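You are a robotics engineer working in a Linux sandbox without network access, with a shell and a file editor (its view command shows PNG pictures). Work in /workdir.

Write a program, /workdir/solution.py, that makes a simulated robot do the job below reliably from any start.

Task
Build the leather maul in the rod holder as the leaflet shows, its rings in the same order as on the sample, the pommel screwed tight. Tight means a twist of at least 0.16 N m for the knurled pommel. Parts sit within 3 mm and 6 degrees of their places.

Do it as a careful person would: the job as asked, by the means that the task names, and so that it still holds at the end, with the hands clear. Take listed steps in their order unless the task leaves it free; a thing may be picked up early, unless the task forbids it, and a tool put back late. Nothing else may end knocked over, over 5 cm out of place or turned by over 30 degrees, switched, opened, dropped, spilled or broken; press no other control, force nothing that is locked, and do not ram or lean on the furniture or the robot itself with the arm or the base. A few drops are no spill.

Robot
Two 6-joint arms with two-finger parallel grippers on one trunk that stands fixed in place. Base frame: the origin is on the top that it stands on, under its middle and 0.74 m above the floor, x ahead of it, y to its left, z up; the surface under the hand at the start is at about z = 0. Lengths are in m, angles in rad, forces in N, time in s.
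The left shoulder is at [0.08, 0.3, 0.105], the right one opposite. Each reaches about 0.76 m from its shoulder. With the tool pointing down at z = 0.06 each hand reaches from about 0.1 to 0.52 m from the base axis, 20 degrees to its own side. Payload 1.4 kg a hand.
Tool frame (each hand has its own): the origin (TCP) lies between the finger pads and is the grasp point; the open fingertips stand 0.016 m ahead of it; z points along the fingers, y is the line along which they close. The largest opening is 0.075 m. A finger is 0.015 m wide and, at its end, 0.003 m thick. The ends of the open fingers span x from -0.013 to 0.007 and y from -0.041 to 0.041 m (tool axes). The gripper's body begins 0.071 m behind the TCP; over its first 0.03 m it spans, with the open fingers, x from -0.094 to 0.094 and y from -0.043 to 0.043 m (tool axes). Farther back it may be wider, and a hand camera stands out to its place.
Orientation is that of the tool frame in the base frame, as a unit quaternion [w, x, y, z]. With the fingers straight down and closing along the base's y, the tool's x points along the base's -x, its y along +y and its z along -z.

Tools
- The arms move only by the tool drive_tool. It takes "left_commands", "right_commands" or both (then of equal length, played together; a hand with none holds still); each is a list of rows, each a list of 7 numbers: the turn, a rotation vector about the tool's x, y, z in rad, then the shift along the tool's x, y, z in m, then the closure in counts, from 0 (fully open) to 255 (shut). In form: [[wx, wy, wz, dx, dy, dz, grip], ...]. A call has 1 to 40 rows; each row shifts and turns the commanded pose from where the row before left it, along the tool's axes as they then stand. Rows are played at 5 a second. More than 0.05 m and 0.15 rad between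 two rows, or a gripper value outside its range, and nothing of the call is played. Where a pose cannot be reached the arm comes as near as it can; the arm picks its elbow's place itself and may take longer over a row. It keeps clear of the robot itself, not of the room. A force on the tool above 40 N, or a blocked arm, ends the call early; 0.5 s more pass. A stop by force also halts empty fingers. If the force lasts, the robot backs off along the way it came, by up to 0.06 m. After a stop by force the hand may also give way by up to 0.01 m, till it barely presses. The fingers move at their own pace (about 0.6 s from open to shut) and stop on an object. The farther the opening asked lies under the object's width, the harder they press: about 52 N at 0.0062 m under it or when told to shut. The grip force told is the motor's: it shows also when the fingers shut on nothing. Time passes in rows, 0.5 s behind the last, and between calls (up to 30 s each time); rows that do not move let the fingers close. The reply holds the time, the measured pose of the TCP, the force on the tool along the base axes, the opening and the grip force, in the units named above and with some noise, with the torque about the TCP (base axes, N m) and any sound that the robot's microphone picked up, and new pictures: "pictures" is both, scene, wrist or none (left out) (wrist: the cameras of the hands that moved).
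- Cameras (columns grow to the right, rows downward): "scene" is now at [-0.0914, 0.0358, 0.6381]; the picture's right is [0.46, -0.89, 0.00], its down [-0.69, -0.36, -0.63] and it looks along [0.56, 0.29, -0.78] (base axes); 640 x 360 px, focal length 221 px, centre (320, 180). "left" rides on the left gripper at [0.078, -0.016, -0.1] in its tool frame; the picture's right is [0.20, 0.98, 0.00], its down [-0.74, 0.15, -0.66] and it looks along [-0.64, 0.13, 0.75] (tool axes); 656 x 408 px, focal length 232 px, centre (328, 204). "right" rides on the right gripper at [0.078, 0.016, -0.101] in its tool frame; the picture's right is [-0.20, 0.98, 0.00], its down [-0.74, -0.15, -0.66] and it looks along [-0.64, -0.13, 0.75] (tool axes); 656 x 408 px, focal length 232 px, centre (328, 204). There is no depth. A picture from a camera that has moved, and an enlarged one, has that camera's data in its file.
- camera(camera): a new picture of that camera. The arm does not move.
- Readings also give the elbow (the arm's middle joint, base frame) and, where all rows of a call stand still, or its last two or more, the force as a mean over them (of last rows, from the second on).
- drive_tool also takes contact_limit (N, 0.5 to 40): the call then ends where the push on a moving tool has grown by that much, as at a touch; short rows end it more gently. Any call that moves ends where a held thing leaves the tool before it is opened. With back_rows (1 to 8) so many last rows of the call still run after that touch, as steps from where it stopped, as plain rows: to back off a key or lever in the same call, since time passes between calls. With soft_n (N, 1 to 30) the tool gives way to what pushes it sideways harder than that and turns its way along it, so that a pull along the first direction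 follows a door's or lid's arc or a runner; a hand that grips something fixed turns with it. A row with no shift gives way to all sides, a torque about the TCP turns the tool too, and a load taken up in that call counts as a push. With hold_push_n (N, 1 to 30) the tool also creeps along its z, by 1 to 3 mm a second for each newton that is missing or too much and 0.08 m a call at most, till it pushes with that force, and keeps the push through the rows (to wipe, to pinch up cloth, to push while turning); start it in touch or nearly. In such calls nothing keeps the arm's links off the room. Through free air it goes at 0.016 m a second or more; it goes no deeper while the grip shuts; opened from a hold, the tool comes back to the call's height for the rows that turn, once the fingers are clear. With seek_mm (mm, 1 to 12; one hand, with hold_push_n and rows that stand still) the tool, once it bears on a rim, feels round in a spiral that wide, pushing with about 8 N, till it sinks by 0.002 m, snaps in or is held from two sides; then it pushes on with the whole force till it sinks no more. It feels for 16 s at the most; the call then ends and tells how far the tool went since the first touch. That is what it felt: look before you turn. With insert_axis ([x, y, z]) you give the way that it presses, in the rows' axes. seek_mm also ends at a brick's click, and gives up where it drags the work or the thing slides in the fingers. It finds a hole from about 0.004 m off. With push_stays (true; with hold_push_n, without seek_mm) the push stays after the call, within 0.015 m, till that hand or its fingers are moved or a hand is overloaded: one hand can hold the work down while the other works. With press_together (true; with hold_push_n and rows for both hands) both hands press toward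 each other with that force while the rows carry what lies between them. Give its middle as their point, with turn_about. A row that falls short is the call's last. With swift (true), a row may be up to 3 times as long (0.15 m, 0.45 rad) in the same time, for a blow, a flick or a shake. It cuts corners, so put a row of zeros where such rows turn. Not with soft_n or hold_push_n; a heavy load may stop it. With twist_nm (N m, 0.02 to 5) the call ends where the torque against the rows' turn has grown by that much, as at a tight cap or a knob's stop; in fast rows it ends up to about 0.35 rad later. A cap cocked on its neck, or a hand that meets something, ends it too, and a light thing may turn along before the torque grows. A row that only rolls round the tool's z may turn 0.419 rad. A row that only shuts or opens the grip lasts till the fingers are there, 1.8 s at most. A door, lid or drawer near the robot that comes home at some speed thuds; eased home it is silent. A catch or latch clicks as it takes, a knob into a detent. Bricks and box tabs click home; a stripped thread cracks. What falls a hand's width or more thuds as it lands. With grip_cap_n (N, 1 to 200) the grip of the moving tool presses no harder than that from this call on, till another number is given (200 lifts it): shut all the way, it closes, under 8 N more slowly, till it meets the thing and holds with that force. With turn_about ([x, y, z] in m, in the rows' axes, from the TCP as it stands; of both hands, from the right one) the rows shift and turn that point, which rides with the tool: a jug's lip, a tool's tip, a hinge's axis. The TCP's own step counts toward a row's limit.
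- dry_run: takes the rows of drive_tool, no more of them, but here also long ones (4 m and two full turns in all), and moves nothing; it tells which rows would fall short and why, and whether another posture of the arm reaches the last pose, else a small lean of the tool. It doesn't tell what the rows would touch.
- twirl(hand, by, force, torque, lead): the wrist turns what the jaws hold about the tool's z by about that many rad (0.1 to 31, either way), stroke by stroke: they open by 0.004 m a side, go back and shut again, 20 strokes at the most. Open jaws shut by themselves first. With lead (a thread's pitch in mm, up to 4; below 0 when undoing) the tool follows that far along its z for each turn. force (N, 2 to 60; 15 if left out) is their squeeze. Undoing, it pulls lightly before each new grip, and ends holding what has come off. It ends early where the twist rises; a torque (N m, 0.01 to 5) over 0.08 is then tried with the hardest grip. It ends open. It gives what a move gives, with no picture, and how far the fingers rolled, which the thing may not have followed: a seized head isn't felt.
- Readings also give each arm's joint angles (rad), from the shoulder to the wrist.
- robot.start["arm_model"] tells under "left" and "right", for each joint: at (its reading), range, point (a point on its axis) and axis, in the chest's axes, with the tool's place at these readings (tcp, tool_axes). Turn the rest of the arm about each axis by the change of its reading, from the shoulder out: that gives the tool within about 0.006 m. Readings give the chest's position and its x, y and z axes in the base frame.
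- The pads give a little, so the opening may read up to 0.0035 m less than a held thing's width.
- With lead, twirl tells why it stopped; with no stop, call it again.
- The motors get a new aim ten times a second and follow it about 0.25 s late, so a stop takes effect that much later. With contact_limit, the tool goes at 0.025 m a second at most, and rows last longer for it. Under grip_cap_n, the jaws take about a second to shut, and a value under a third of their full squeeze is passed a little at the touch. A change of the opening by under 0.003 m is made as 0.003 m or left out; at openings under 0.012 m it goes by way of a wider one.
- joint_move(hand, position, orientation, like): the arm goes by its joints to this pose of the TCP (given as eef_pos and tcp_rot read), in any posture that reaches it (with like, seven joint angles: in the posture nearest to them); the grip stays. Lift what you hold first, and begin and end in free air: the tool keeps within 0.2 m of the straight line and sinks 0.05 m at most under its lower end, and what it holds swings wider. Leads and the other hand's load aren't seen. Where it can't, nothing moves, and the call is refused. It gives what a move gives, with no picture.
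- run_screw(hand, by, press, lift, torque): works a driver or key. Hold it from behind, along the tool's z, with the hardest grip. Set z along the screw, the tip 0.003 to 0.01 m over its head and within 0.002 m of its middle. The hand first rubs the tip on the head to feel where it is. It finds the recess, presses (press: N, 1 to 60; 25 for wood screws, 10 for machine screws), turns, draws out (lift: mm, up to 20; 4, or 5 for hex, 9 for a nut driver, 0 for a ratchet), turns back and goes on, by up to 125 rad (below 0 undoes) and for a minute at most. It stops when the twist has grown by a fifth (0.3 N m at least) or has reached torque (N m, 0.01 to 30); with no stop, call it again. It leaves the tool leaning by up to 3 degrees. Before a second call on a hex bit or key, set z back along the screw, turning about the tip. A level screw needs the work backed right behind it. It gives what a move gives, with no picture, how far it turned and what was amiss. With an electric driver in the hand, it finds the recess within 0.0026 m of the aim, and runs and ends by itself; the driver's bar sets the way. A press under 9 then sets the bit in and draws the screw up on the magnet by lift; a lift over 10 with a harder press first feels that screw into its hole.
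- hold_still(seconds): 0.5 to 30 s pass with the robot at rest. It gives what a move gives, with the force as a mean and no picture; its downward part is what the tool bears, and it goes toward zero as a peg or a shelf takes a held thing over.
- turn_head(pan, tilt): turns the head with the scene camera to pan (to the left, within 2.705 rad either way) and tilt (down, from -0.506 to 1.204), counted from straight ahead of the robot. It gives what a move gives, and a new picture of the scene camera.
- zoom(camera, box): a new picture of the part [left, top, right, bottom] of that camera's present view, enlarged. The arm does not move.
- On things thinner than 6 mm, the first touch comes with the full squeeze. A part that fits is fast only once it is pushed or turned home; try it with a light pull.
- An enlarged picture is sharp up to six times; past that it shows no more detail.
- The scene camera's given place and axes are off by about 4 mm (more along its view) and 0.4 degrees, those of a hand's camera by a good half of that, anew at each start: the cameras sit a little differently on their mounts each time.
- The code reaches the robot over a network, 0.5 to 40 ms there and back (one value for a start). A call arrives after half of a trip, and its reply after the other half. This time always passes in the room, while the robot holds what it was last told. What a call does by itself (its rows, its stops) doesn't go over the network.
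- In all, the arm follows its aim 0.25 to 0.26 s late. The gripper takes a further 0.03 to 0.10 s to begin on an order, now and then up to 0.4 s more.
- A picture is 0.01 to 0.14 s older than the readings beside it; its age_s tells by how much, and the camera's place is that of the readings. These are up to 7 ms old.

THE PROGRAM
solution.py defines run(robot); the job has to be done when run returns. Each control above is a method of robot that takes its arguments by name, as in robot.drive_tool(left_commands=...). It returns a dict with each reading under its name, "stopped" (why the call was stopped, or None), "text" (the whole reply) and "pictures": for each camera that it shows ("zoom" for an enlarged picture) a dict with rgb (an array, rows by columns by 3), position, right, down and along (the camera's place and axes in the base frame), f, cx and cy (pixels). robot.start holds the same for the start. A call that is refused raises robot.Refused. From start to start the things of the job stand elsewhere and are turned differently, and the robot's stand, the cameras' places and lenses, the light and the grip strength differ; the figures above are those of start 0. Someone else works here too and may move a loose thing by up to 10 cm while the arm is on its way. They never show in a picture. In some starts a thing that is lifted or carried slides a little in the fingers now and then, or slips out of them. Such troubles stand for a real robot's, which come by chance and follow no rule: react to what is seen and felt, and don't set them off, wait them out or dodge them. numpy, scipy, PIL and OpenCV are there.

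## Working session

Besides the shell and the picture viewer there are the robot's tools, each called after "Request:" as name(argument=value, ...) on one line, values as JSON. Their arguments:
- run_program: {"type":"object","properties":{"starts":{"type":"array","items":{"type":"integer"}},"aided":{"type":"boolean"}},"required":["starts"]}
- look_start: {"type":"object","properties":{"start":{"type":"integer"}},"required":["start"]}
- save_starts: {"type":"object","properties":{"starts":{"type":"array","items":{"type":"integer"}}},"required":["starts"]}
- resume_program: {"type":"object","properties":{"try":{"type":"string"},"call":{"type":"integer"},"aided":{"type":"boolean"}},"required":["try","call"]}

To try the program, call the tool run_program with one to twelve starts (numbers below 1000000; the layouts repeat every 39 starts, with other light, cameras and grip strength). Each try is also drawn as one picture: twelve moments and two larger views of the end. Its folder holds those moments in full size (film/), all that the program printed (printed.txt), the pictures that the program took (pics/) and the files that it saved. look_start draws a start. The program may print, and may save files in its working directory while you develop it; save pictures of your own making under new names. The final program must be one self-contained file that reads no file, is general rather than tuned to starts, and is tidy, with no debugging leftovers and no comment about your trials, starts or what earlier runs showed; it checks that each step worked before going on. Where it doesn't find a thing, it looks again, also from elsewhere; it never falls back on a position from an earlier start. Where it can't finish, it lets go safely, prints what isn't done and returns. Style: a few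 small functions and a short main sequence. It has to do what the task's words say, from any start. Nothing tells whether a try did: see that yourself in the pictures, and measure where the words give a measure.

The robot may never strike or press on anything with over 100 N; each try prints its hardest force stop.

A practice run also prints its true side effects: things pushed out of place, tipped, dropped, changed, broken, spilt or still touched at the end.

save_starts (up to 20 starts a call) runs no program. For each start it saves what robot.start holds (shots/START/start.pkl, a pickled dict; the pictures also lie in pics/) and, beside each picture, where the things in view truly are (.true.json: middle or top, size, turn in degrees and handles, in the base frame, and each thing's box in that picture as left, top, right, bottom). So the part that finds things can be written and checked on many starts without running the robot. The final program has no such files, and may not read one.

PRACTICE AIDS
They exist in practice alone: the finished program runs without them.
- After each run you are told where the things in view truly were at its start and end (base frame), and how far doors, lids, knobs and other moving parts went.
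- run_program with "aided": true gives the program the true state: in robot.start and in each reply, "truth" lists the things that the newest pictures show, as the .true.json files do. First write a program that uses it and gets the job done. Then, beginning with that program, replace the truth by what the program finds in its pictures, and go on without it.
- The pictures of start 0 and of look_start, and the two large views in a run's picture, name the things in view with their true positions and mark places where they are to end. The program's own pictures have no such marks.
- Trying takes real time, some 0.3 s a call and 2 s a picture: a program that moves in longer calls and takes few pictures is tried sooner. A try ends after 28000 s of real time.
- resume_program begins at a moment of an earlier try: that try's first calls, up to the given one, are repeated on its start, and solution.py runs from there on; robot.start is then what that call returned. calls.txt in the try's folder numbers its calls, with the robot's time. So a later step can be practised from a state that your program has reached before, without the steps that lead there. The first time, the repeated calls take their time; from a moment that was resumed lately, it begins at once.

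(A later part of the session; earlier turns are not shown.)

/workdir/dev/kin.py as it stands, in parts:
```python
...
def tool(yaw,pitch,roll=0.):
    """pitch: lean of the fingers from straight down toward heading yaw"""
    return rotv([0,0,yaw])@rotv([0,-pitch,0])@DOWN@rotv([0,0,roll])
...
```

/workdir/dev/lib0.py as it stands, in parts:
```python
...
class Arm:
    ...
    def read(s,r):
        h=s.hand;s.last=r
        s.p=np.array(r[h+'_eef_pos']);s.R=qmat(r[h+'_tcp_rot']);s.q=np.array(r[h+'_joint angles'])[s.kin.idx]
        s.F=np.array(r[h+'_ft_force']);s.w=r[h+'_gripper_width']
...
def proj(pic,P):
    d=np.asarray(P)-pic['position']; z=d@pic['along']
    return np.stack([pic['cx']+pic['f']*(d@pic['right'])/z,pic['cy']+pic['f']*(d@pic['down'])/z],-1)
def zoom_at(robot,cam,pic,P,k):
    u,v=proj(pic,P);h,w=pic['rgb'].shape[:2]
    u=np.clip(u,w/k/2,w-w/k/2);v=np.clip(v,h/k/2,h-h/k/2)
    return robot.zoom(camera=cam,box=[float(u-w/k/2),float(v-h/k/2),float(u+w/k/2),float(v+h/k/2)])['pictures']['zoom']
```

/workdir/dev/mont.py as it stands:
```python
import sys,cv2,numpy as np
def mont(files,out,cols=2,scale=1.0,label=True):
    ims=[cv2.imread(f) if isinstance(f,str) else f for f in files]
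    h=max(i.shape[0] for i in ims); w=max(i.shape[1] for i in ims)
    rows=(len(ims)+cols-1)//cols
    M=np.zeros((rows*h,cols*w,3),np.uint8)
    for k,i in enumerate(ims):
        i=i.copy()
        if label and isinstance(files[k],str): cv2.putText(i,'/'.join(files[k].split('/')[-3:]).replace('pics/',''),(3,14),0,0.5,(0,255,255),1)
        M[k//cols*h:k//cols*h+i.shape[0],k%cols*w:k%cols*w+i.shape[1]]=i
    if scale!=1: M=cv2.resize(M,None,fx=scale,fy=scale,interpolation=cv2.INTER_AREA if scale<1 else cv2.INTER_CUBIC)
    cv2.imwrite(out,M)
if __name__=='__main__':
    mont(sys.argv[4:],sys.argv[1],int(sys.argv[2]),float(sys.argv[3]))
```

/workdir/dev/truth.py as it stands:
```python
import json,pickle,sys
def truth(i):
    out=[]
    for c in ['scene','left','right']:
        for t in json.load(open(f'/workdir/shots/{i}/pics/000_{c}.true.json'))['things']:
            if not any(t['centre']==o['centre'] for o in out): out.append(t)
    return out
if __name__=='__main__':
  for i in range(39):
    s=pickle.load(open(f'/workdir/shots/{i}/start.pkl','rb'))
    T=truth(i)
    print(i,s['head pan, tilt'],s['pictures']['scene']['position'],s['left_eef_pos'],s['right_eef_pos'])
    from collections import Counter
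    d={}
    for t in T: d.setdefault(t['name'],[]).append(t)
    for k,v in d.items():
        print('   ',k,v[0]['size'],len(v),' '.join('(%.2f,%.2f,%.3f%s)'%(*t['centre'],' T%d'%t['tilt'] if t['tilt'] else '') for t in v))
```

Request:
run_program(starts=[22], aided=true)

```text
start 22: the program ran to its end; ended at 12 s after 14 calls; force stops 0; side effects: none; picture: runs/005_start22/film.png
truly, at the start (base frame, m): rod holder middle [0.31, -0.043, 0.016], turned -90.0 degrees; maul rod middle [0.182, 0.321, 0.114], turned -56.0 degrees; rawhide disc middle [0.472, 0.414, 0.008], turned -62.0 degrees; rawhide disc middle [0.155, 0.152, 0.008], turned 58.0 degrees; rawhide disc middle [0.254, 0.102, 0.017], turned -90.0 degrees; rawhide disc middle [0.474, 0.315, 0.008], turned -170.0 degrees; rawhide disc middle [0.329, 0.147, 0.017], turned -90.0 degrees; brass collar middle [0.43, 0.234, 0.014], turned -124.0 degrees; leather ring middle [0.422, -0.216, 0.014], turned 157.0 degrees; leather ring middle [0.258, -0.402, 0.014], turned 101.0 degrees; leather ring middle [0.452, -0.456, 0.005], turned 140.0 degrees; leather ring middle [0.362, -0.148, 0.014], turned -42.0 degrees; leather ring middle [0.18, -0.168, 0.005], turned 88.0 degrees; leather ring middle [0.501, -0.361, 0.005], turned 77.0 degrees; leather ring middle [0.076, -0.162, 0.005], turned 144.0 degrees; leather ring middle [0.333, -0.247, 0.014], turned -15.0 degrees
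truly, at the end (base frame, m): rod holder middle [0.31, -0.043, 0.016], turned -90.0 degrees; maul rod middle [0.182, 0.321, 0.114], turned -56.0 degrees; rawhide disc middle [0.472, 0.414, 0.008], turned -62.0 degrees; rawhide disc middle [0.155, 0.152, 0.008], turned 58.0 degrees; rawhide disc middle [0.254, 0.102, 0.017], turned -90.0 degrees; rawhide disc middle [0.474, 0.315, 0.008], turned -170.0 degrees; rawhide disc middle [0.329, 0.147, 0.017], turned -90.0 degrees; brass collar middle [0.43, 0.234, 0.014], turned -124.0 degrees; leather ring middle [0.422, -0.216, 0.014], turned 157.0 degrees; leather ring middle [0.258, -0.402, 0.014], turned 101.0 degrees; leather ring middle [0.452, -0.456, 0.005], turned 140.0 degrees; leather ring middle [0.362, -0.148, 0.014], turned -42.0 degrees; leather ring middle [0.18, -0.168, 0.005], turned 88.0 degrees; leather ring middle [0.501, -0.361, 0.005], turned 77.0 degrees; leather ring middle [0.155, -0.415, 0.005], turned 55.0 degrees; leather ring middle [0.076, -0.162, 0.005], turned 144.0 degrees
0.2994, 0.302]
left_tcp_rot: [0.376, -0.009, 0.926, 0.002]
left_ft_force: [1.2, -1.2, 4.1]
left_torque: [0.02, 0.09, 0.11]
left_gripper_width: 0.0751
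left_finger_force: 0.1
left_joint angles: [0.009, -0.253, 0.0, 1.456, 1.168, 1.59, 0.023]
left_elbow: [0.014, 0.3001, 0.361]
right_eef_pos: [0.3982, -0.293, 0.1168]
right_tcp_rot: [-0.005, 0.004, 1.0, 0.009]
right_ft_force: [0.3, 0.8, -0.3]
right_torque: [0.01, 0.01, -0.01]
right_gripper_width: 0.0751
right_finger_force: 0.0
right_joint angles: [0.01, 0.442, 0.0, 1.318, 1.393, 1.553, 0.019]
right_elbow: [0.193, -0.299, 0.3439]
left joints allow a turn about the tool's z of: [2.094, -2.094]
chest position: [0.0001, -0.0001, 0.1049]
chest axes: [[1.0, 0.0, 0.0], [0.0, 1.0, 0.0], [0.0, 0.0, 1.0]]
head pan, tilt: [-0.007, 1.018]
left t 2.9 cmd [0.36 0.3  0.3 ] err mm [-1.9 -1.1  2.3] deg [-0.   0.3  0.6] F [ 1.1 -1.7  4.5] w 0.0751 None
left t 3.8 cmd [0.36 0.3  0.3 ] err mm [-1.9 -1.1  2.2] deg [-0.   0.3  0.6] F [ 3.  -1.7  3.3] w 0.0751 None
left t 5.5 cmd [0.2  0.3  0.32] err mm [ 4.  -1.4  6.9] deg [-0.  -1.7 -0.4] F [0.1 2.3 2.8] w 0.0751 None
right t 7.4 cmd [ 0.36 -0.3   0.3 ] err mm [-3.9  4.4  0. ] deg [1.2 0.8 0.5] F [0.4 1.1 4.2] w 0.0751 None
time: 7.4
left_eef_pos: [0.2038, 0.2991, 0.326]
left_tcp_rot: [0.473, 0.001, 0.881, -0.001]
left_ft_force: [0.8, -1.7, 3.1]
left_torque: [0.01, -0.15, -0.01]
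left_gripper_width: 0.0751
left_finger_force: 0.0
left_joint angles: [0.017, -0.817, 0.0, 1.648, 1.325, 1.583, 0.009]
left_elbow: [-0.1129, 0.303, 0.286]
right_eef_pos: [0.3561, -0.2956, 0.3]
right_tcp_rot: [0.376, 0.0, 0.926, 0.011]
right_ft_force: [0.4, 1.1, 4.2]
right_torque: [0.13, 0.09, -0.01]
right_gripper_width: 0.0751
right_finger_force: 0.1
right_joint angles: [0.003, -0.258, 0.0, 1.47, 1.161, 1.553, 0.01]
right_elbow: [0.0121, -0.3, 0.3601]
right joints allow a turn about the tool's z of: [2.094, -2.094]
chest position: [0.0001, -0.0001, 0.1049]
chest axes: [[1.0, 0.0, 0.0], [0.0, 1.0, 0.0], [0.0, 0.0, 1.0]]
head pan, tilt: [-0.007, 1.018]
right t 8.3 cmd [ 0.36 -0.3   0.3 ] err mm [-2.7  4.   0.6] deg [1.1 0.4 0.3] F [0.7 0.9 2.3] w 0.0751 None
right t 9.2 cmd [ 0.36 -0.3   0.3 ] err mm [-2.7  3.9  0.6] deg [1.1 0.4 0.3] F [0.2 0.6 2.2] w 0.0751 None
right t 10.8 cmd [ 0.2  -0.3   0.32] err mm [5.2 1.2 6.9] deg [-0.2 -1.9  0.8] F [-1.  -1.6  1.8] w 0.0751 None
{'name': 'rod holder', 'centre': [0.31, -0.043, 0.016], 'size': [0.12, 0.12, 0.032], 'yaw': -90.0, 'tilt': 0, 'foot_top_z': [0.0, 0.032]}
```

```bash
cd /workdir; python3 dev/mont.py /tmp/m.png 2 1.4 runs/005_start22/pics/0[01][1-9]_*.png runs/005_start22/pics/010*.png; ls runs/005_start22/pics
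```

```text
000_left.json
000_left.png
000_right.json
000_right.png
000_scene.json
000_scene.png
011_scene.json
011_scene.png
012_zoom.json
012_zoom.png
013_zoom.json
013_zoom.png
014_zoom.json
014_zoom.png
015_zoom.json
015_zoom.png
016_zoom.json
016_zoom.png
[ WARN:0@0.061] global loadsave.cpp:275 findDecoder imread_('runs/005_start22/pics/010*.png'): can't open/read file: check file path/integrity
Traceback (most recent call last):
  File "/workdir/dev/mont.py", line 14, in <module>
    mont(sys.argv[4:],sys.argv[1],int(sys.argv[2]),float(sys.argv[3]))
    ~~~~^^^^^^^^^^^^^^^^^^^^^^^^^^^^^^^^^^^^^^^^^^^^^^^^^^^^^^^^^^^^^^
  File "/workdir/dev/mont.py", line 4, in mont
    h=max(i.shape[0] for i in ims); w=max(i.shape[1] for i in ims)
  File "/workdir/dev/mont.py", line 4, in <genexpr>
    h=max(i.shape[0] for i in ims); w=max(i.shape[1] for i in ims)
          ^^^^^^^
AttributeError: 'NoneType' object has no attribute 'shape'
```

View /tmp/m.png

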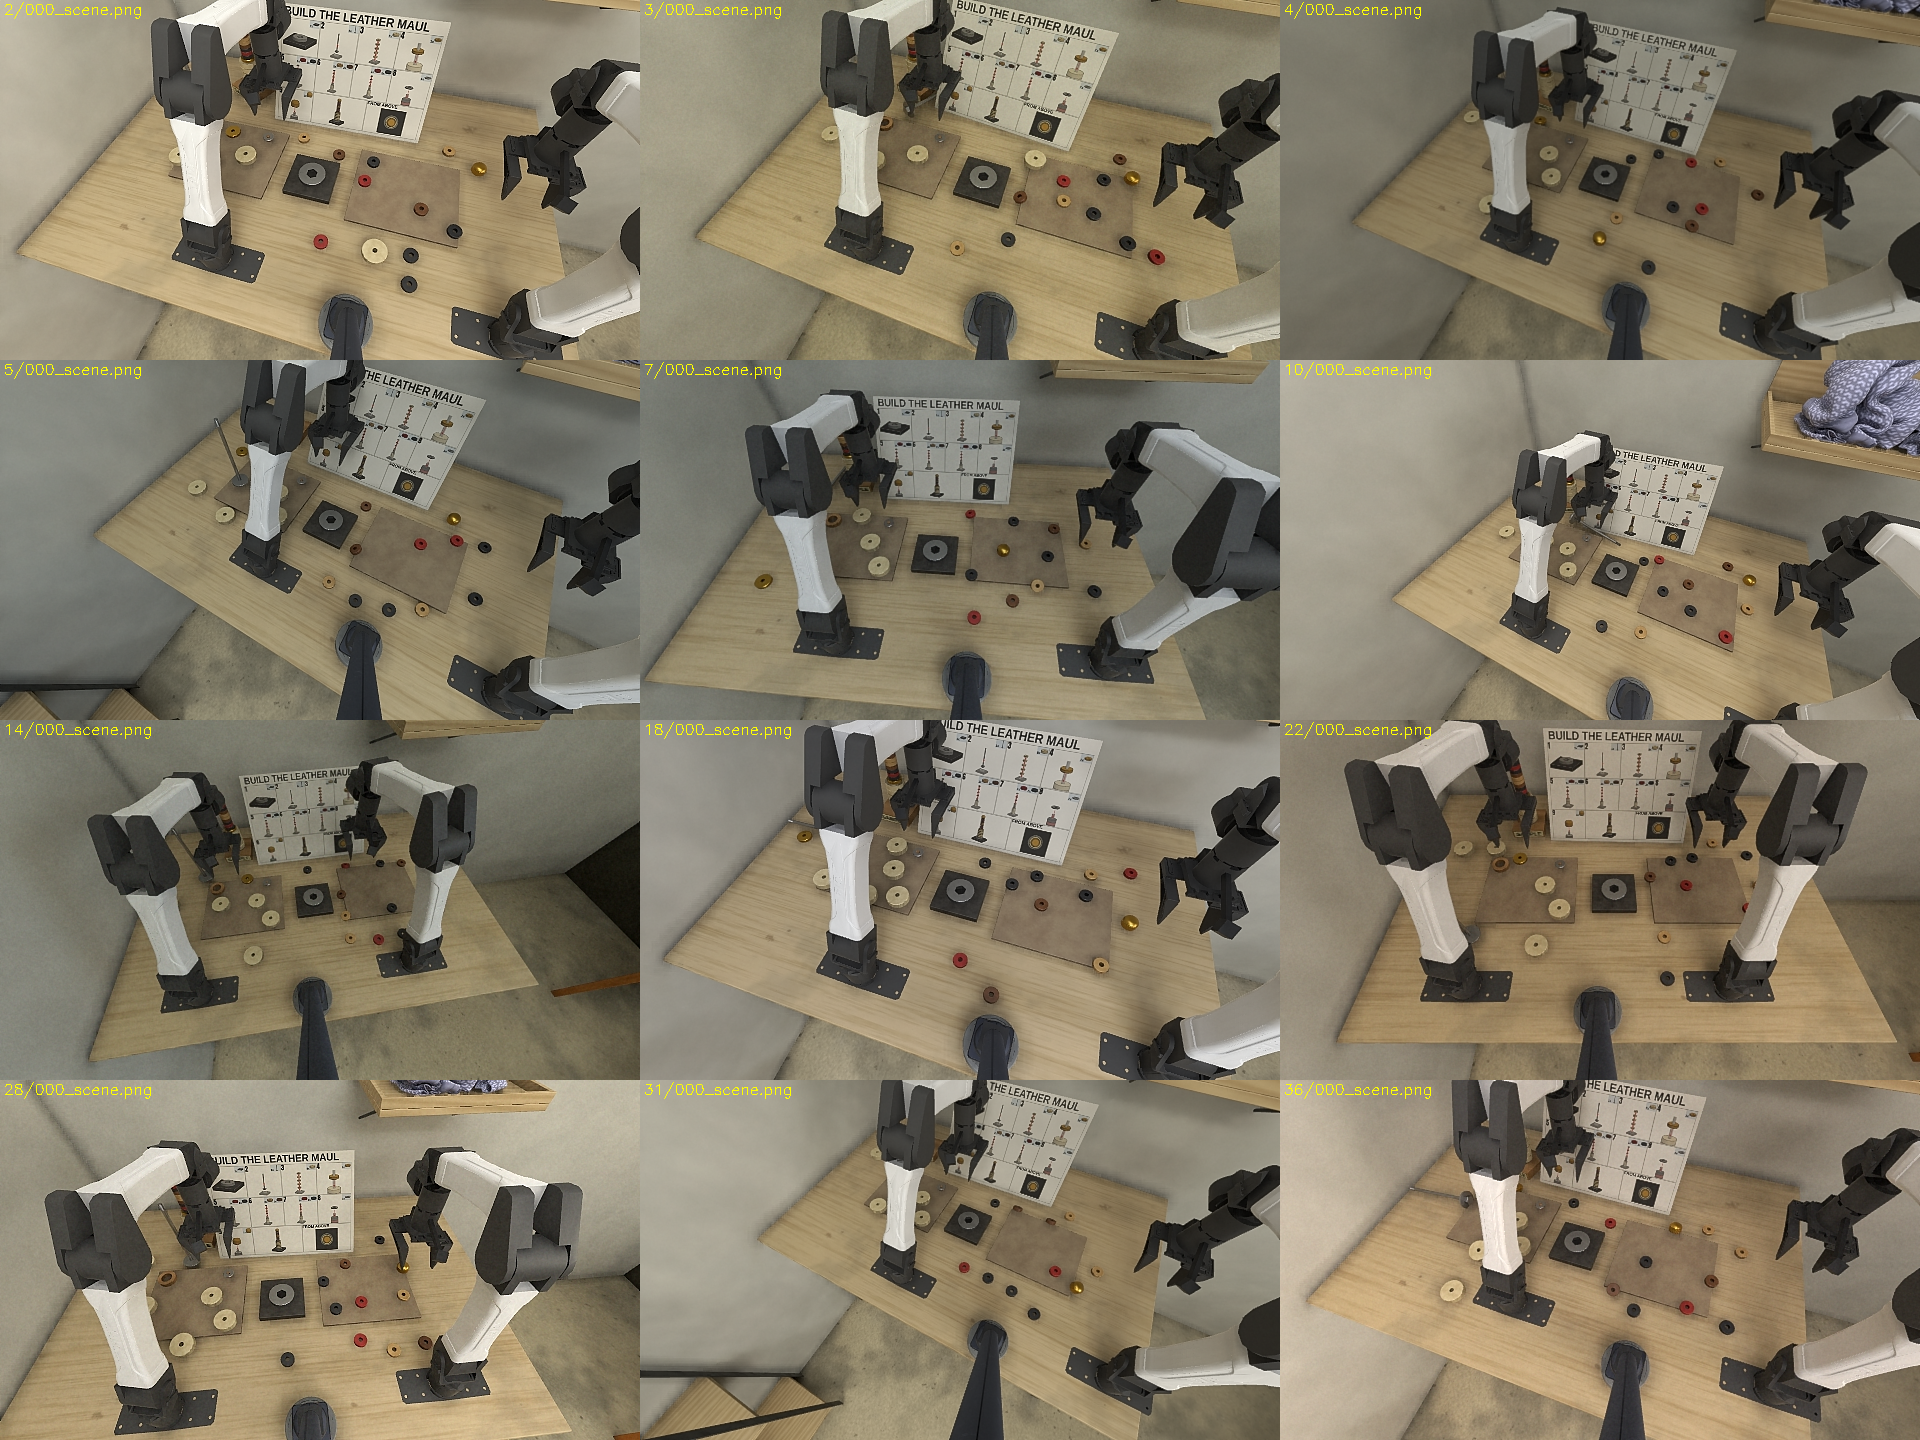

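```bash
cd /workdir; rm /tmp/m.png; python3 dev/mont.py /tmp/m.png 2 1.3 runs/005_start22/pics/01*.png
```

```text
(no output)
```

View /tmp/m.png

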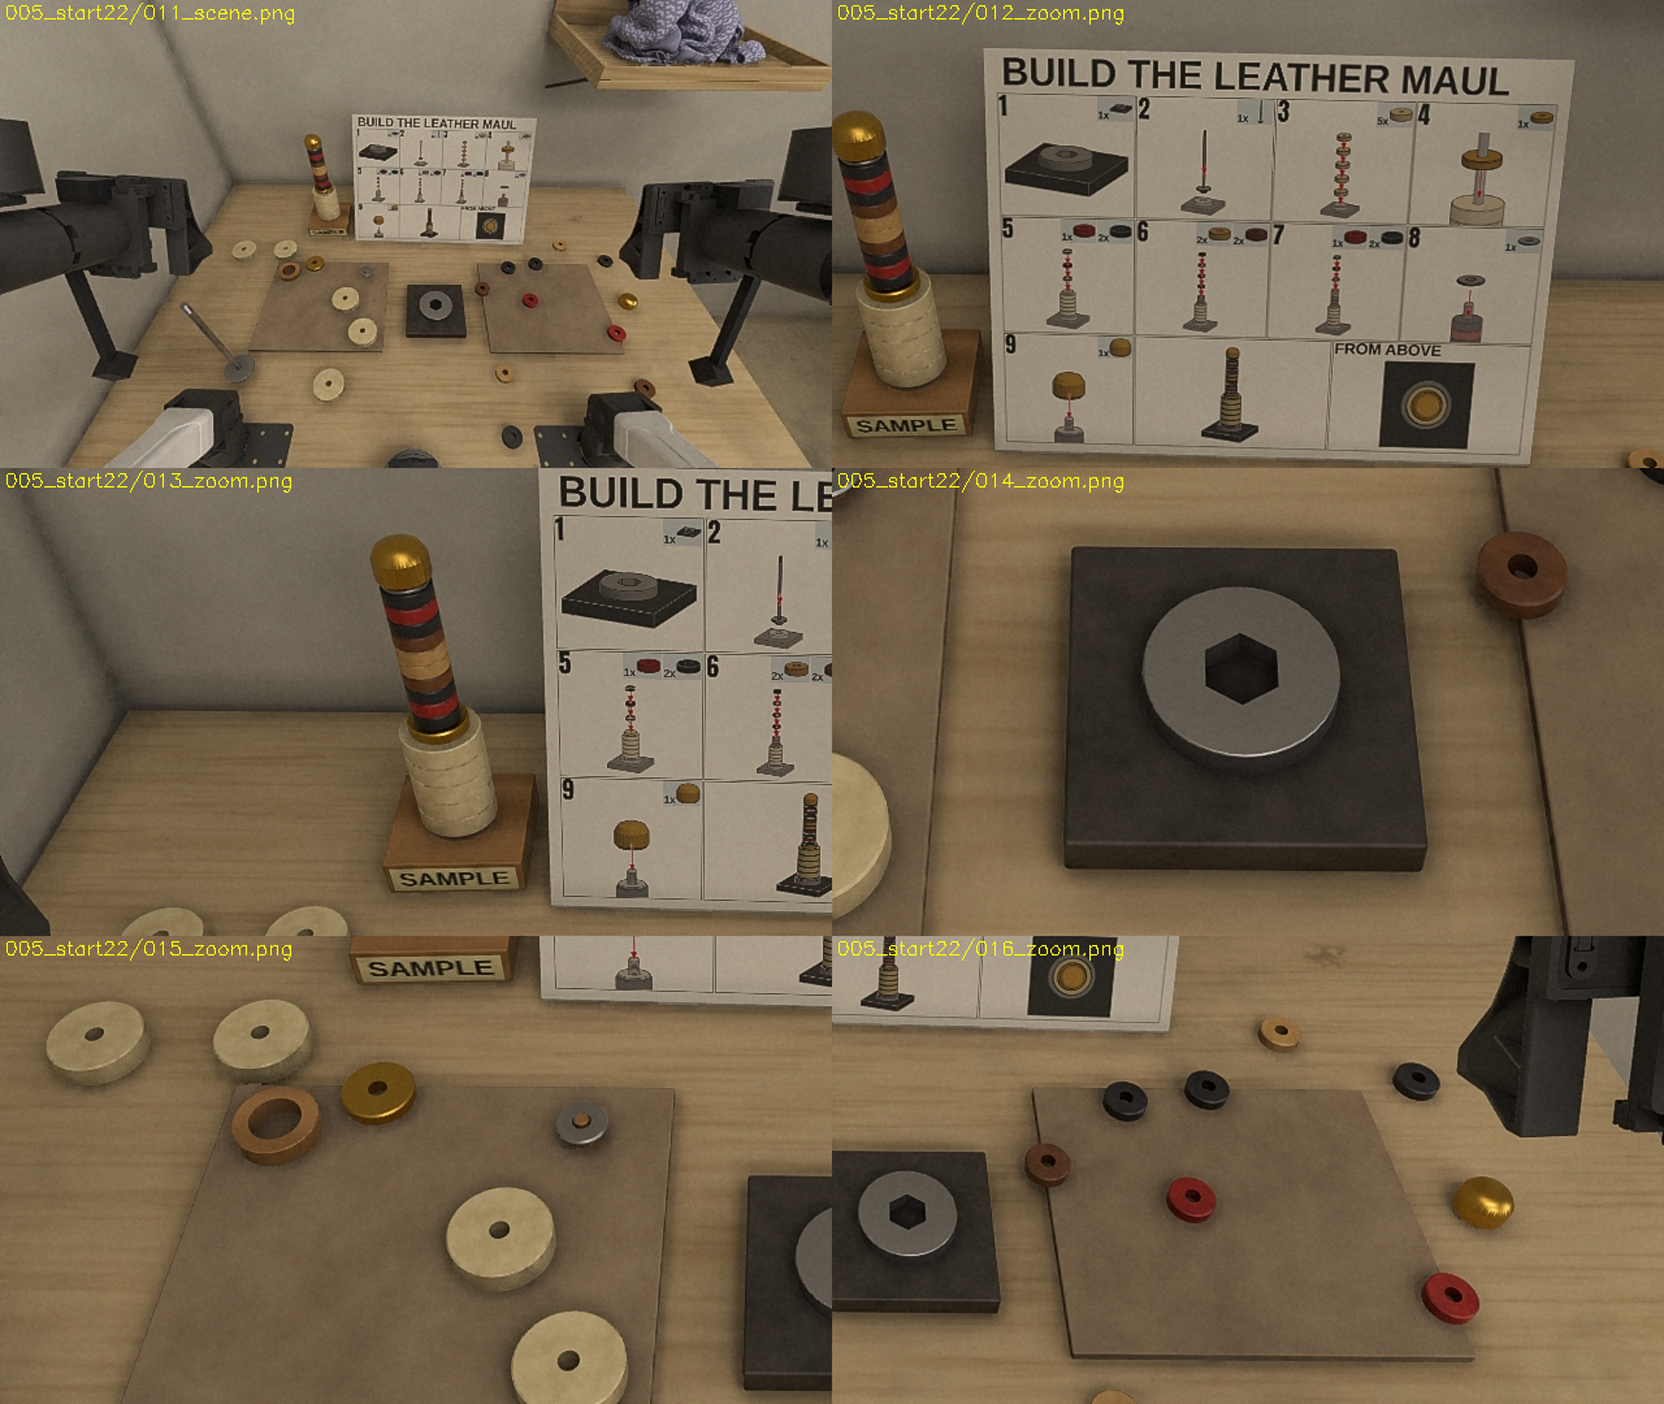

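```bash
cd /workdir; rm /tmp/m.png; python3 dev/mont.py /tmp/m.png 3 1 shots/30/pics/000_{scene,left}.png shots/3/pics/000_left.png shots/10/pics/000_left.png shots/35/pics/000_left.png shots/25/pics/000_left.png; python3 - <<'E'
import sys;sys.path.insert(0,'dev')
from truth import *
for i in range(39):
    s=pickle.load(open(f'/workdir/shots/{i}/start.pkl','rb'))
    t=[t for t in truth(i) if t['name']=='maul rod'][0];h=[t for t in truth(i) if t['name']=='rod holder'][0]
    print(i,h['centre'][:2],h['yaw'],t['centre'],t['yaw'],t['tilt'],s['left_eef_pos'],s['pictures']['scene']['f'],s['pictures']['left']['f'])
E
```

```text
0 [0.26, 0.207] -90.0 [0.406, 0.553, 0.114] 74.0 0 [0.3975, 0.2931, 0.1157] 221.4 231.8
1 [0.31, -0.143] -90.0 [0.181, 0.225, 0.114] 19.0 0 [0.3982, 0.2935, 0.1156] 243.5 231.8
2 [0.31, 0.157] -90.0 [0.404, 0.486, 0.125] -90.0 0 [0.3989, 0.2928, 0.1224] 296.2 231.8
3 [0.31, 0.107] -90.0 [0.563, 0.344, 0.018] 70.0 95 [0.398, 0.2938, 0.1146] 289.4 231.8
4 [0.31, 0.157] -90.0 [0.45, 0.535, 0.114] -118.0 0 [0.3986, 0.2928, 0.1151] 258.5 231.8
5 [0.26, 0.207] -90.0 [0.258, 0.532, 0.123] 156.0 0 [0.3973, 0.2923, 0.1155] 253.8 231.8
6 [0.31, 0.157] -90.0 [0.418, 0.552, 0.114] -75.0 0 [0.3977, 0.2925, 0.1154] 277.4 231.8
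7 [0.31, 0.107] -90.0 [0.581, 0.496, 0.016] 104.0 96 [0.3986, 0.293, 0.1107] 265.7 231.8
8 [0.31, 0.057] -90.0 [0.389, 0.483, 0.114] 26.0 0 [0.3984, 0.2933, 0.1228] 280.4 231.8
9 [0.31, 0.157] -90.0 [0.361, 0.556, 0.114] -163.0 0 [0.3981, 0.2931, 0.1189] 225.2 231.8
10 [0.31, 0.157] -90.0 [0.455, 0.302, 0.016] 176.0 96 [0.3981, 0.2931, 0.1152] 230.8 231.8
11 [0.31, 0.107] -90.0 [0.418, 0.498, 0.114] 85.0 0 [0.3979, 0.2937, 0.1163] 281.6 231.8
12 [0.31, 0.157] -90.0 [0.357, 0.568, 0.114] -78.0 0 [0.3984, 0.2926, 0.1155] 268.9 231.8
13 [0.31, 0.157] -90.0 [0.241, 0.576, 0.114] 16.0 0 [0.3976, 0.2934, 0.1152] 234.5 231.8
14 [0.31, -0.043] -90.0 [0.47, 0.336, 0.114] 108.0 0 [0.3882, 0.2194, 0.1139] 215.7 231.8
15 [0.31, 0.157] -90.0 [0.324, 0.47, 0.123] 151.0 0 [0.399, 0.2932, 0.1169] 280.4 231.8
16 [0.26, 0.207] -90.0 [0.315, 0.591, 0.114] 79.0 0 [0.3991, 0.293, 0.1122] 219.3 231.8
17 [0.31, 0.157] -90.0 [0.334, 0.432, 0.123] 57.0 0 [0.3971, 0.2929, 0.1154] 276.7 231.8
18 [0.31, 0.157] -90.0 [0.406, 0.626, 0.016] -8.0 96 [0.3981, 0.2929, 0.1149] 297.8 231.8
19 [0.31, 0.107] -90.0 [0.174, 0.46, 0.114] 170.0 0 [0.3976, 0.2929, 0.1139] 214.7 231.8
20 [0.26, 0.207] -90.0 [0.322, 0.621, 0.114] 127.0 0 [0.3952, 0.2938, 0.1174] 294.1 231.8
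21 [0.31, 0.157] -90.0 [0.257, 0.385, 0.123] 76.0 0 [0.3976, 0.2927, 0.1156] 298.1 231.8
22 [0.31, -0.043] -90.0 [0.182, 0.321, 0.114] -56.0 0 [0.3889, 0.2205, 0.1246] 264.0 231.8
23 [0.31, 0.207] -90.0 [0.451, 0.597, 0.114] -42.0 0 [0.3981, 0.2929, 0.1091] 298.4 231.8
24 [0.31, 0.157] -90.0 [0.42, 0.577, 0.114] -134.0 0 [0.3985, 0.2932, 0.1161] 257.1 231.8
25 [0.31, 0.057] -90.0 [0.476, 0.354, 0.114] 126.0 0 [0.3889, 0.2201, 0.1247] 285.5 231.8
26 [0.31, 0.157] -90.0 [0.34, 0.626, 0.016] 6.0 96 [0.3979, 0.2929, 0.1149] 248.2 231.8
27 [0.31, 0.157] -90.0 [0.431, 0.401, 0.123] 5.0 0 [0.3975, 0.2935, 0.1176] 240.0 231.8
28 [0.31, 0.057] -90.0 [0.471, 0.332, 0.114] 42.0 0 [0.3885, 0.221, 0.1242] 264.2 231.8
29 [0.31, -0.143] -90.0 [0.162, 0.094, 0.114] 14.0 0 [0.3973, 0.293, 0.1135] 219.1 231.8
30 [0.31, -0.143] -90.0 [0.37, 0.278, 0.114] -41.0 0 [0.398, 0.2975, 0.1209] 237.4 231.8
31 [0.31, 0.207] -90.0 [0.573, 0.555, 0.035] -79.0 90 [0.3984, 0.2933, 0.1145] 226.5 231.8
32 [0.31, 0.207] -90.0 [0.45, 0.586, 0.114] 145.0 0 [0.3986, 0.2936, 0.1165] 260.7 231.8
33 [0.31, 0.157] -90.0 [0.413, 0.425, 0.123] -55.0 0 [0.3981, 0.2932, 0.116] 232.0 231.8
34 [0.31, 0.207] -90.0 [0.297, 0.478, 0.123] -172.0 0 [0.3984, 0.2927, 0.116] 248.8 231.8
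35 [0.31, 0.207] -90.0 [0.544, 0.421, 0.017] 55.0 95 [0.3975, 0.2938, 0.1158] 239.8 231.8
36 [0.26, 0.207] -90.0 [0.298, 0.675, 0.016] -169.0 96 [0.398, 0.2934, 0.1163] 267.3 231.8
37 [0.31, 0.157] -90.0 [0.436, 0.545, 0.114] -16.0 0 [0.3974, 0.293, 0.115] 244.8 231.8
38 [0.31, 0.107] -90.0 [0.469, 0.419, 0.114] -81.0 0 [0.3991, 0.2928, 0.1157] 268.2 231.8
```

View /tmp/m.png

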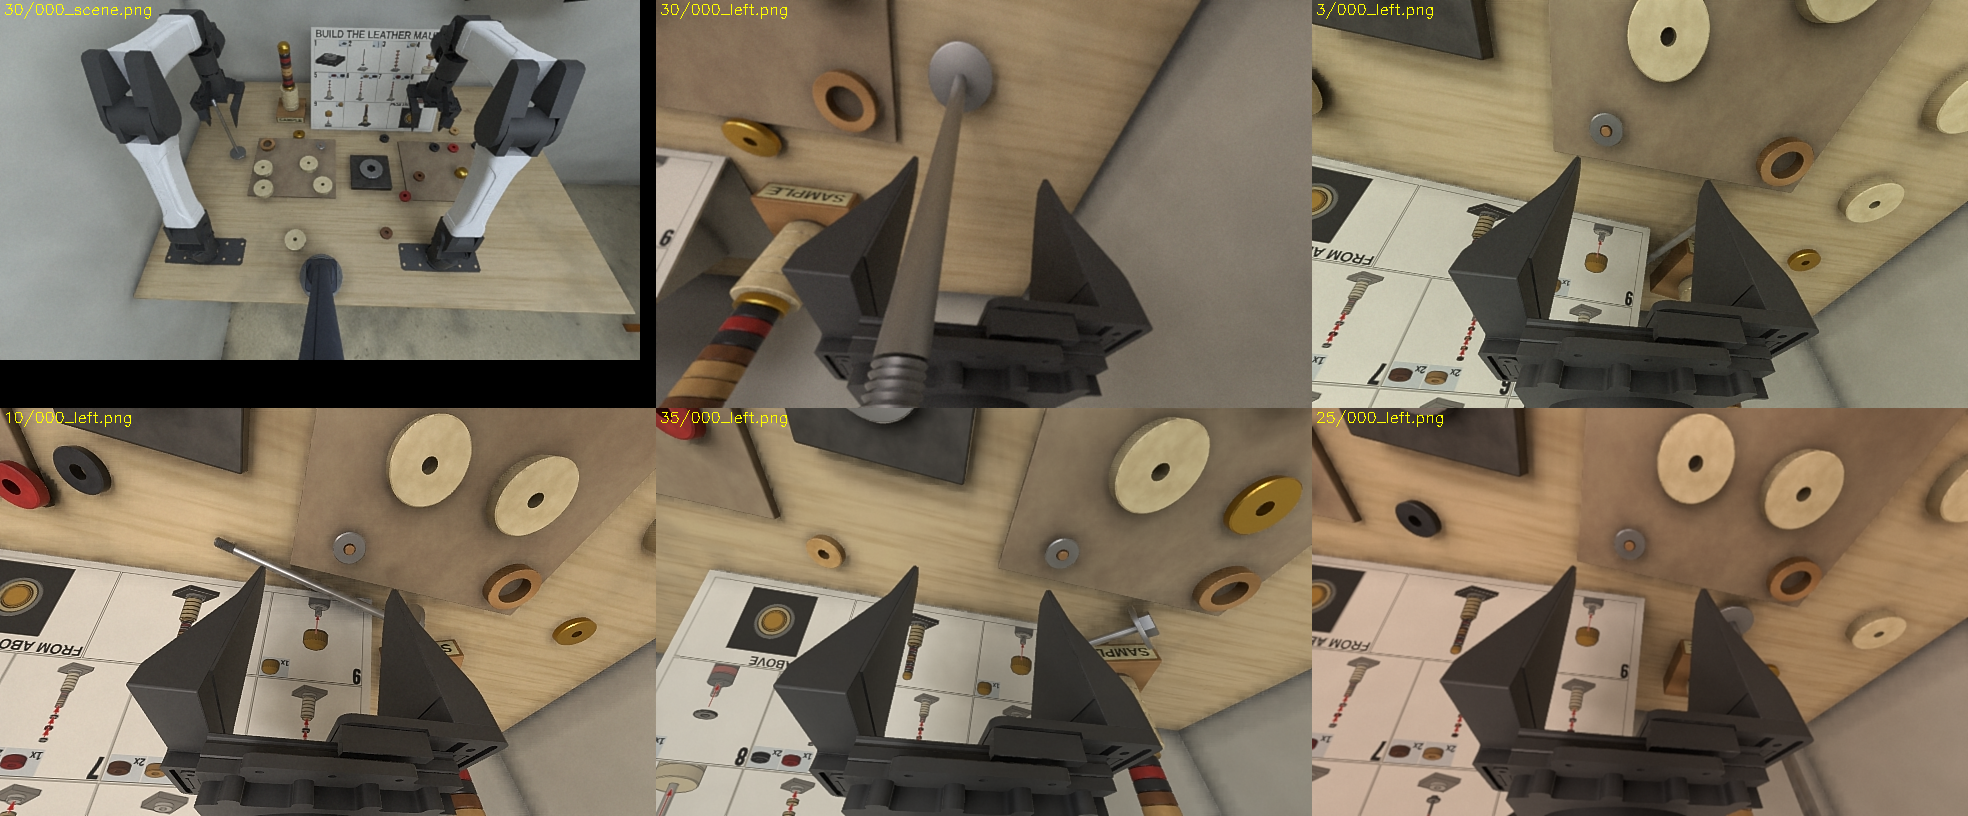

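```bash
cd /workdir; cat > dev/e2.py <<'E'
import pickle
def run(robot):
    L,R=Arm(robot,'left'),Arm(robot,'right')
    d=np.radians
    rows={}
    for a in (L,R):
        x,y=a.p[:2]; y0=np.sign(y)*.3
        w=[([x,y,0.165],0,2),([x,y,0.215],15,3),([x,y,0.30],40,4),([x-.03,y,0.36],62,4),([0.14,y0,0.47],92,8)]
        rows[a.hand+'_commands']=sum([a.rows(np.array(p),tool(0,d(t)),n=n) for p,t,n in w],[])
    r=robot.drive_tool(**rows); L.read(r);R.read(r); print(r['stopped'],L.p,L.q,R.p,R.q)
    T=robot.start['truth']
    H=np.array([t['centre'] for t in T if t['name']=='rod holder'][0])
    r=robot.turn_head(pan=float(np.arctan2(H[1]+0.03,0.42)*0.8),tilt=0.95)
    pic=r['pictures']['scene']; TT=[r['truth']]
    for x in (0.17,0.45):
        for y in (0.40,0.04,-0.3):
            P=np.array([x,H[1]+y,0]); k=(P-pic['position'])@pic['along']*1150/pic['f']
            u,v=proj(pic,P);h,w=360,640
            u=np.clip(u,w/k/2,w-w/k/2);v=np.clip(v,h/k/2,h-h/k/2)
            r=robot.zoom(camera='scene',box=[float(u-w/k/2),float(v-h/k/2),float(u+w/k/2),float(v+h/k/2)])
            TT.append(r['truth'])
    zoom_at(robot,'scene',pic,H+[0.27,0.24,0.13],1050/pic['f'])
    pickle.dump(TT,open('truth.pkl','wb'))
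    print(set(t['name'] for T in TT for t in T),[len(T) for T in TT])
E
cat dev/kin.py dev/lib0.py dev/e2.py > solution.py
```

```text
(no output)
```

Request:
run_program(starts=[30,31], aided=true)

```text
start 30: the program ran to its end; ended at 2 s after 9 calls; force stops 0; side effects: none; picture: runs/006_start30/film.png
truly, at the start (base frame, m): rod holder middle [0.31, -0.143, 0.016], turned -90.0 degrees; maul rod middle [0.37, 0.278, 0.114], turned -41.0 degrees; rawhide disc middle [0.092, 0.07, 0.008], turned -55.0 degrees; rawhide disc middle [0.238, 0.174, 0.017], turned -92.0 degrees; rawhide disc middle [0.254, 0.002, 0.017], turned -90.0 degrees; rawhide disc middle [0.309, 0.185, 0.017], turned -92.0 degrees; rawhide disc middle [0.329, 0.047, 0.017], turned -90.0 degrees; brass collar middle [0.458, 0.087, 0.009], turned -101.0 degrees; leather ring middle [0.411, -0.361, 0.014], turned -53.0 degrees; leather ring middle [0.229, -0.238, 0.011], turned -105.0 degrees; leather ring middle [0.452, -0.204, 0.005], turned -79.0 degrees; leather ring middle [0.297, -0.29, 0.014], turned 85.0 degrees; leather ring middle [0.456, -0.563, 0.005], turned -151.0 degrees; leather ring middle [0.492, -0.451, 0.005], turned 146.0 degrees; leather ring middle [0.119, -0.172, 0.005], turned 173.0 degrees; leather ring middle [0.41, -0.422, 0.014], turned 30.0 degrees
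truly, at the end (base frame, m): rod holder middle [0.31, -0.143, 0.016], turned -90.0 degrees; maul rod middle [0.37, 0.278, 0.114], turned -41.0 degrees; rawhide disc middle [0.092, 0.07, 0.008], turned -55.0 degrees; rawhide disc middle [0.238, 0.174, 0.017], turned -92.0 degrees; rawhide disc middle [0.254, 0.002, 0.017], turned -90.0 degrees; rawhide disc middle [0.309, 0.185, 0.017], turned -92.0 degrees; rawhide disc middle [0.329, 0.047, 0.017], turned -90.0 degrees; brass collar middle [0.458, 0.087, 0.009], turned -101.0 degrees; leather ring middle [0.411, -0.361, 0.014], turned -53.0 degrees; leather ring middle [0.229, -0.238, 0.011], turned -105.0 degrees; leather ring middle [0.452, -0.204, 0.005], turned -79.0 degrees; leather ring middle [0.297, -0.29, 0.014], turned 85.0 degrees; leather ring middle [0.456, -0.563, 0.005], turned -151.0 degrees; leather ring middle [0.492, -0.451, 0.005], turned 146.0 degrees; leather ring middle [0.119, -0.172, 0.005], turned 173.0 degrees; leather ring middle [0.41, -0.422, 0.014], turned 30.0 degrees
None [0.3983 0.2971 0.1558] [0.002 0.421 1.185 1.504 1.56  0.017] [ 0.3987 -0.2925  0.1481] [0.014 0.45  1.18  1.513 1.557 0.017]
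{'leather ring', 'rod holder', 'rawhide disc', 'maul rod', 'brass collar'} [16, 16, 16, 16, 16, 16, 16]

start 31: the program ran to its end; ended at 2 s after 9 calls; force stops 0; side effects: none; picture: runs/006_start31/film.png
truly, at the start (base frame, m): rod holder middle [0.31, 0.207, 0.016], turned -90.0 degrees; maul rod middle [0.573, 0.555, 0.035], turned -79.0 degrees; rawhide disc middle [0.232, 0.512, 0.017], turned -99.0 degrees; rawhide disc middle [0.454, 0.684, 0.008], turned 41.0 degrees; rawhide disc middle [0.254, 0.352, 0.017], turned -90.0 degrees; rawhide disc middle [0.254, 0.432, 0.017], turned -78.0 degrees; rawhide disc middle [0.329, 0.397, 0.017], turned -90.0 degrees; leather ring middle [0.16, -0.006, 0.005], turned -131.0 degrees; leather ring middle [0.164, 0.148, 0.005], turned 4.0 degrees; leather ring middle [0.126, -0.085, 0.005], turned -164.0 degrees; leather ring middle [0.444, 0.085, 0.013], turned -72.0 degrees; leather ring middle [0.334, -0.211, 0.005], turned 107.0 degrees; leather ring middle [0.499, -0.084, 0.005], turned -169.0 degrees; leather ring middle [0.443, -0.033, 0.013], turned -91.0 degrees; leather ring middle [0.165, 0.07, 0.005], turned 78.0 degrees; leather ring middle [0.272, -0.098, 0.014], turned 109.0 degrees
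truly, at the end (base frame, m): rod holder middle [0.31, 0.207, 0.016], turned -90.0 degrees; maul rod middle [0.573, 0.555, 0.035], turned -79.0 degrees; rawhide disc middle [0.232, 0.512, 0.017], turned -99.0 degrees; rawhide disc middle [0.454, 0.684, 0.008], turned 41.0 degrees; rawhide disc middle [0.254, 0.352, 0.017], turned -90.0 degrees; rawhide disc middle [0.254, 0.432, 0.017], turned -78.0 degrees; rawhide disc middle [0.329, 0.397, 0.017], turned -90.0 degrees; leather ring middle [0.16, -0.006, 0.005], turned -131.0 degrees; leather ring middle [0.164, 0.148, 0.005], turned 4.0 degrees; leather ring middle [0.126, -0.085, 0.005], turned -164.0 degrees; leather ring middle [0.444, 0.085, 0.013], turned -72.0 degrees; leather ring middle [0.334, -0.211, 0.005], turned 107.0 degrees; leather ring middle [0.499, -0.084, 0.005], turned -169.0 degrees; leather ring middle [0.443, -0.033, 0.013], turned -91.0 degrees; leather ring middle [0.165, 0.07, 0.005], turned 78.0 degrees; leather ring middle [0.272, -0.098, 0.014], turned 109.0 degrees
None [0.3987 0.2922 0.1497] [0.016 0.438 1.189 1.503 1.56  0.016] [ 0.3105 -0.2932  0.1587] [0.016 0.082 1.604 1.445 1.557 0.017]
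{'rod holder', 'maul rod', 'rawhide disc', 'leather ring'} [16, 16, 16, 16, 16, 16, 16]
```

```bash
cd /workdir; ls runs; rm /tmp/m.png; python3 dev/mont.py /tmp/m.png 3 1 runs/*_start31/pics/00[1-9]*.png runs/*_start31/pics/01*.png runs/*_start30/pics/00[1-9]_scene.png
```

```text
002_start1
004_start1
005_start22
006_start30
006_start31[ WARN:0@0.096] global loadsave.cpp:275 findDecoder imread_('runs/*_start31/pics/01*.png'): can't open/read file: check file path/integrity
Traceback (most recent call last):
  File "/workdir/dev/mont.py", line 14, in <module>
    mont(sys.argv[4:],sys.argv[1],int(sys.argv[2]),float(sys.argv[3]))
    ~~~~^^^^^^^^^^^^^^^^^^^^^^^^^^^^^^^^^^^^^^^^^^^^^^^^^^^^^^^^^^^^^^
  File "/workdir/dev/mont.py", line 4, in mont
    h=max(i.shape[0] for i in ims); w=max(i.shape[1] for i in ims)
  File "/workdir/dev/mont.py", line 4, in <genexpr>
    h=max(i.shape[0] for i in ims); w=max(i.shape[1] for i in ims)
          ^^^^^^^
AttributeError: 'NoneType' object has no attribute 'shape'
```

```bash
cd /workdir; sed -i 's/w=\[(\[x,y,0.165\],0,2),(\[x,y,0.215\],15,3),/w=[([x,y,0.15],5,1),([x,y,0.215],21,3),/; s/print(r\[.stopped.\],L.p,L.q,R.p,R.q)/print(r["stopped"],L.p,L.q,R.p,R.q,[l for l in r["text"].split("\\n") if not l.startswith(("left_","right_","chest","head","time"))])/; s/(\[x,y,0.30\],40,4)/([x,y,0.30],42,4)/' dev/e2.py; cat dev/kin.py dev/lib0.py dev/e2.py > solution.py
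```

```text
(no output)
```

Request:
run_program(starts=[30,31], aided=true)

```text
start 30: the program ran to its end; ended at 6 s after 9 calls; force stops 0; side effects: none; picture: runs/007_start30/film.png
truly, at the start (base frame, m): rod holder middle [0.31, -0.143, 0.016], turned -90.0 degrees; maul rod middle [0.37, 0.278, 0.114], turned -41.0 degrees; rawhide disc middle [0.092, 0.07, 0.008], turned -55.0 degrees; rawhide disc middle [0.238, 0.174, 0.017], turned -92.0 degrees; rawhide disc middle [0.254, 0.002, 0.017], turned -90.0 degrees; rawhide disc middle [0.309, 0.185, 0.017], turned -92.0 degrees; rawhide disc middle [0.329, 0.047, 0.017], turned -90.0 degrees; brass collar middle [0.458, 0.087, 0.009], turned -101.0 degrees; leather ring middle [0.411, -0.361, 0.014], turned -53.0 degrees; leather ring middle [0.229, -0.238, 0.011], turned -105.0 degrees; leather ring middle [0.452, -0.204, 0.005], turned -79.0 degrees; leather ring middle [0.297, -0.29, 0.014], turned 85.0 degrees; leather ring middle [0.456, -0.563, 0.005], turned -151.0 degrees; leather ring middle [0.492, -0.451, 0.005], turned 146.0 degrees; leather ring middle [0.119, -0.172, 0.005], turned 173.0 degrees; leather ring middle [0.41, -0.422, 0.014], turned 30.0 degrees
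truly, at the end (base frame, m): rod holder middle [0.31, -0.143, 0.016], turned -90.0 degrees; maul rod middle [0.37, 0.278, 0.114], turned -41.0 degrees; rawhide disc middle [0.092, 0.07, 0.008], turned -55.0 degrees; rawhide disc middle [0.238, 0.174, 0.017], turned -92.0 degrees; rawhide disc middle [0.254, 0.002, 0.017], turned -90.0 degrees; rawhide disc middle [0.309, 0.185, 0.017], turned -92.0 degrees; rawhide disc middle [0.329, 0.047, 0.017], turned -90.0 degrees; brass collar middle [0.458, 0.087, 0.009], turned -101.0 degrees; leather ring middle [0.411, -0.361, 0.014], turned -53.0 degrees; leather ring middle [0.229, -0.238, 0.011], turned -105.0 degrees; leather ring middle [0.452, -0.204, 0.005], turned -79.0 degrees; leather ring middle [0.297, -0.29, 0.014], turned 85.0 degrees; leather ring middle [0.456, -0.563, 0.005], turned -151.0 degrees; leather ring middle [0.492, -0.451, 0.005], turned 146.0 degrees; leather ring middle [0.119, -0.172, 0.005], turned 173.0 degrees; leather ring middle [0.41, -0.422, 0.014], turned 30.0 degrees
None [0.2268 0.2948 0.4305] [ 0.279 -0.831  1.525  1.028  1.827  0.03 ] [ 0.2032 -0.3032  0.4462] [-0.016 -0.873  1.477  1.051  1.58   0.014] ["left hand out of reach, approached as far as the arm can: row 18 (row 18: the arm can't take that pose from this posture; short by 0.026 m and 0.052 rad)", "left joints allow a turn about the tool's z of: [0.0, 0.0]", "right joints allow a turn about the tool's z of: [1.92, -1.92]"]
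{'brass collar', 'rawhide disc', 'maul rod', 'leather ring', 'rod holder'} [16, 16, 16, 16, 16, 16, 16]

start 31: the program ran to its end; ended at 5 s after 9 calls; force stops 0; side effects: none; picture: runs/007_start31/film.png
truly, at the start (base frame, m): rod holder middle [0.31, 0.207, 0.016], turned -90.0 degrees; maul rod middle [0.573, 0.555, 0.035], turned -79.0 degrees; rawhide disc middle [0.232, 0.512, 0.017], turned -99.0 degrees; rawhide disc middle [0.454, 0.684, 0.008], turned 41.0 degrees; rawhide disc middle [0.254, 0.352, 0.017], turned -90.0 degrees; rawhide disc middle [0.254, 0.432, 0.017], turned -78.0 degrees; rawhide disc middle [0.329, 0.397, 0.017], turned -90.0 degrees; leather ring middle [0.16, -0.006, 0.005], turned -131.0 degrees; leather ring middle [0.164, 0.148, 0.005], turned 4.0 degrees; leather ring middle [0.126, -0.085, 0.005], turned -164.0 degrees; leather ring middle [0.444, 0.085, 0.013], turned -72.0 degrees; leather ring middle [0.334, -0.211, 0.005], turned 107.0 degrees; leather ring middle [0.499, -0.084, 0.005], turned -169.0 degrees; leather ring middle [0.443, -0.033, 0.013], turned -91.0 degrees; leather ring middle [0.165, 0.07, 0.005], turned 78.0 degrees; leather ring middle [0.272, -0.098, 0.014], turned 109.0 degrees
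truly, at the end (base frame, m): rod holder middle [0.31, 0.207, 0.016], turned -90.0 degrees; maul rod middle [0.573, 0.555, 0.035], turned -79.0 degrees; rawhide disc middle [0.232, 0.512, 0.017], turned -99.0 degrees; rawhide disc middle [0.454, 0.684, 0.008], turned 41.0 degrees; rawhide disc middle [0.254, 0.352, 0.017], turned -90.0 degrees; rawhide disc middle [0.254, 0.432, 0.017], turned -78.0 degrees; rawhide disc middle [0.329, 0.397, 0.017], turned -90.0 degrees; leather ring middle [0.16, -0.006, 0.005], turned -131.0 degrees; leather ring middle [0.164, 0.148, 0.005], turned 4.0 degrees; leather ring middle [0.126, -0.085, 0.005], turned -164.0 degrees; leather ring middle [0.444, 0.085, 0.013], turned -72.0 degrees; leather ring middle [0.334, -0.211, 0.005], turned 107.0 degrees; leather ring middle [0.499, -0.084, 0.005], turned -169.0 degrees; leather ring middle [0.443, -0.033, 0.013], turned -91.0 degrees; leather ring middle [0.165, 0.07, 0.005], turned 78.0 degrees; leather ring middle [0.272, -0.098, 0.014], turned 109.0 degrees
None [0.2523 0.2947 0.4262] [ 0.101 -0.764  1.534  0.986  1.663  0.023] [ 0.2186 -0.2871  0.407 ] [ 0.428 -0.819  1.517  1.145  1.927  0.101] ["right hand out of reach, approached as far as the arm can: row 16 (row 16: the arm can't take that pose from this posture; short by 0.009 m and 0.017 rad)", "left joints allow a turn about the tool's z of: [2.269, -2.269]", "right joints allow a turn about the tool's z of: [0.0, 0.0]"]
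{'rod holder', 'maul rod', 'rawhide disc', 'leather ring', 'brass collar'} [16, 16, 16, 16, 16, 16, 16]
```

```bash
cd /workdir; ls runs; rm -f /tmp/m.png; python3 dev/mont.py /tmp/m.png 3 1 runs/007_start31/pics/00[1-9]*.png runs/007_start30/pics/00[1-9]_scene.png
```

```text
002_start1
004_start1
005_start22
006_start30
006_start31
007_start30
007_start31
```

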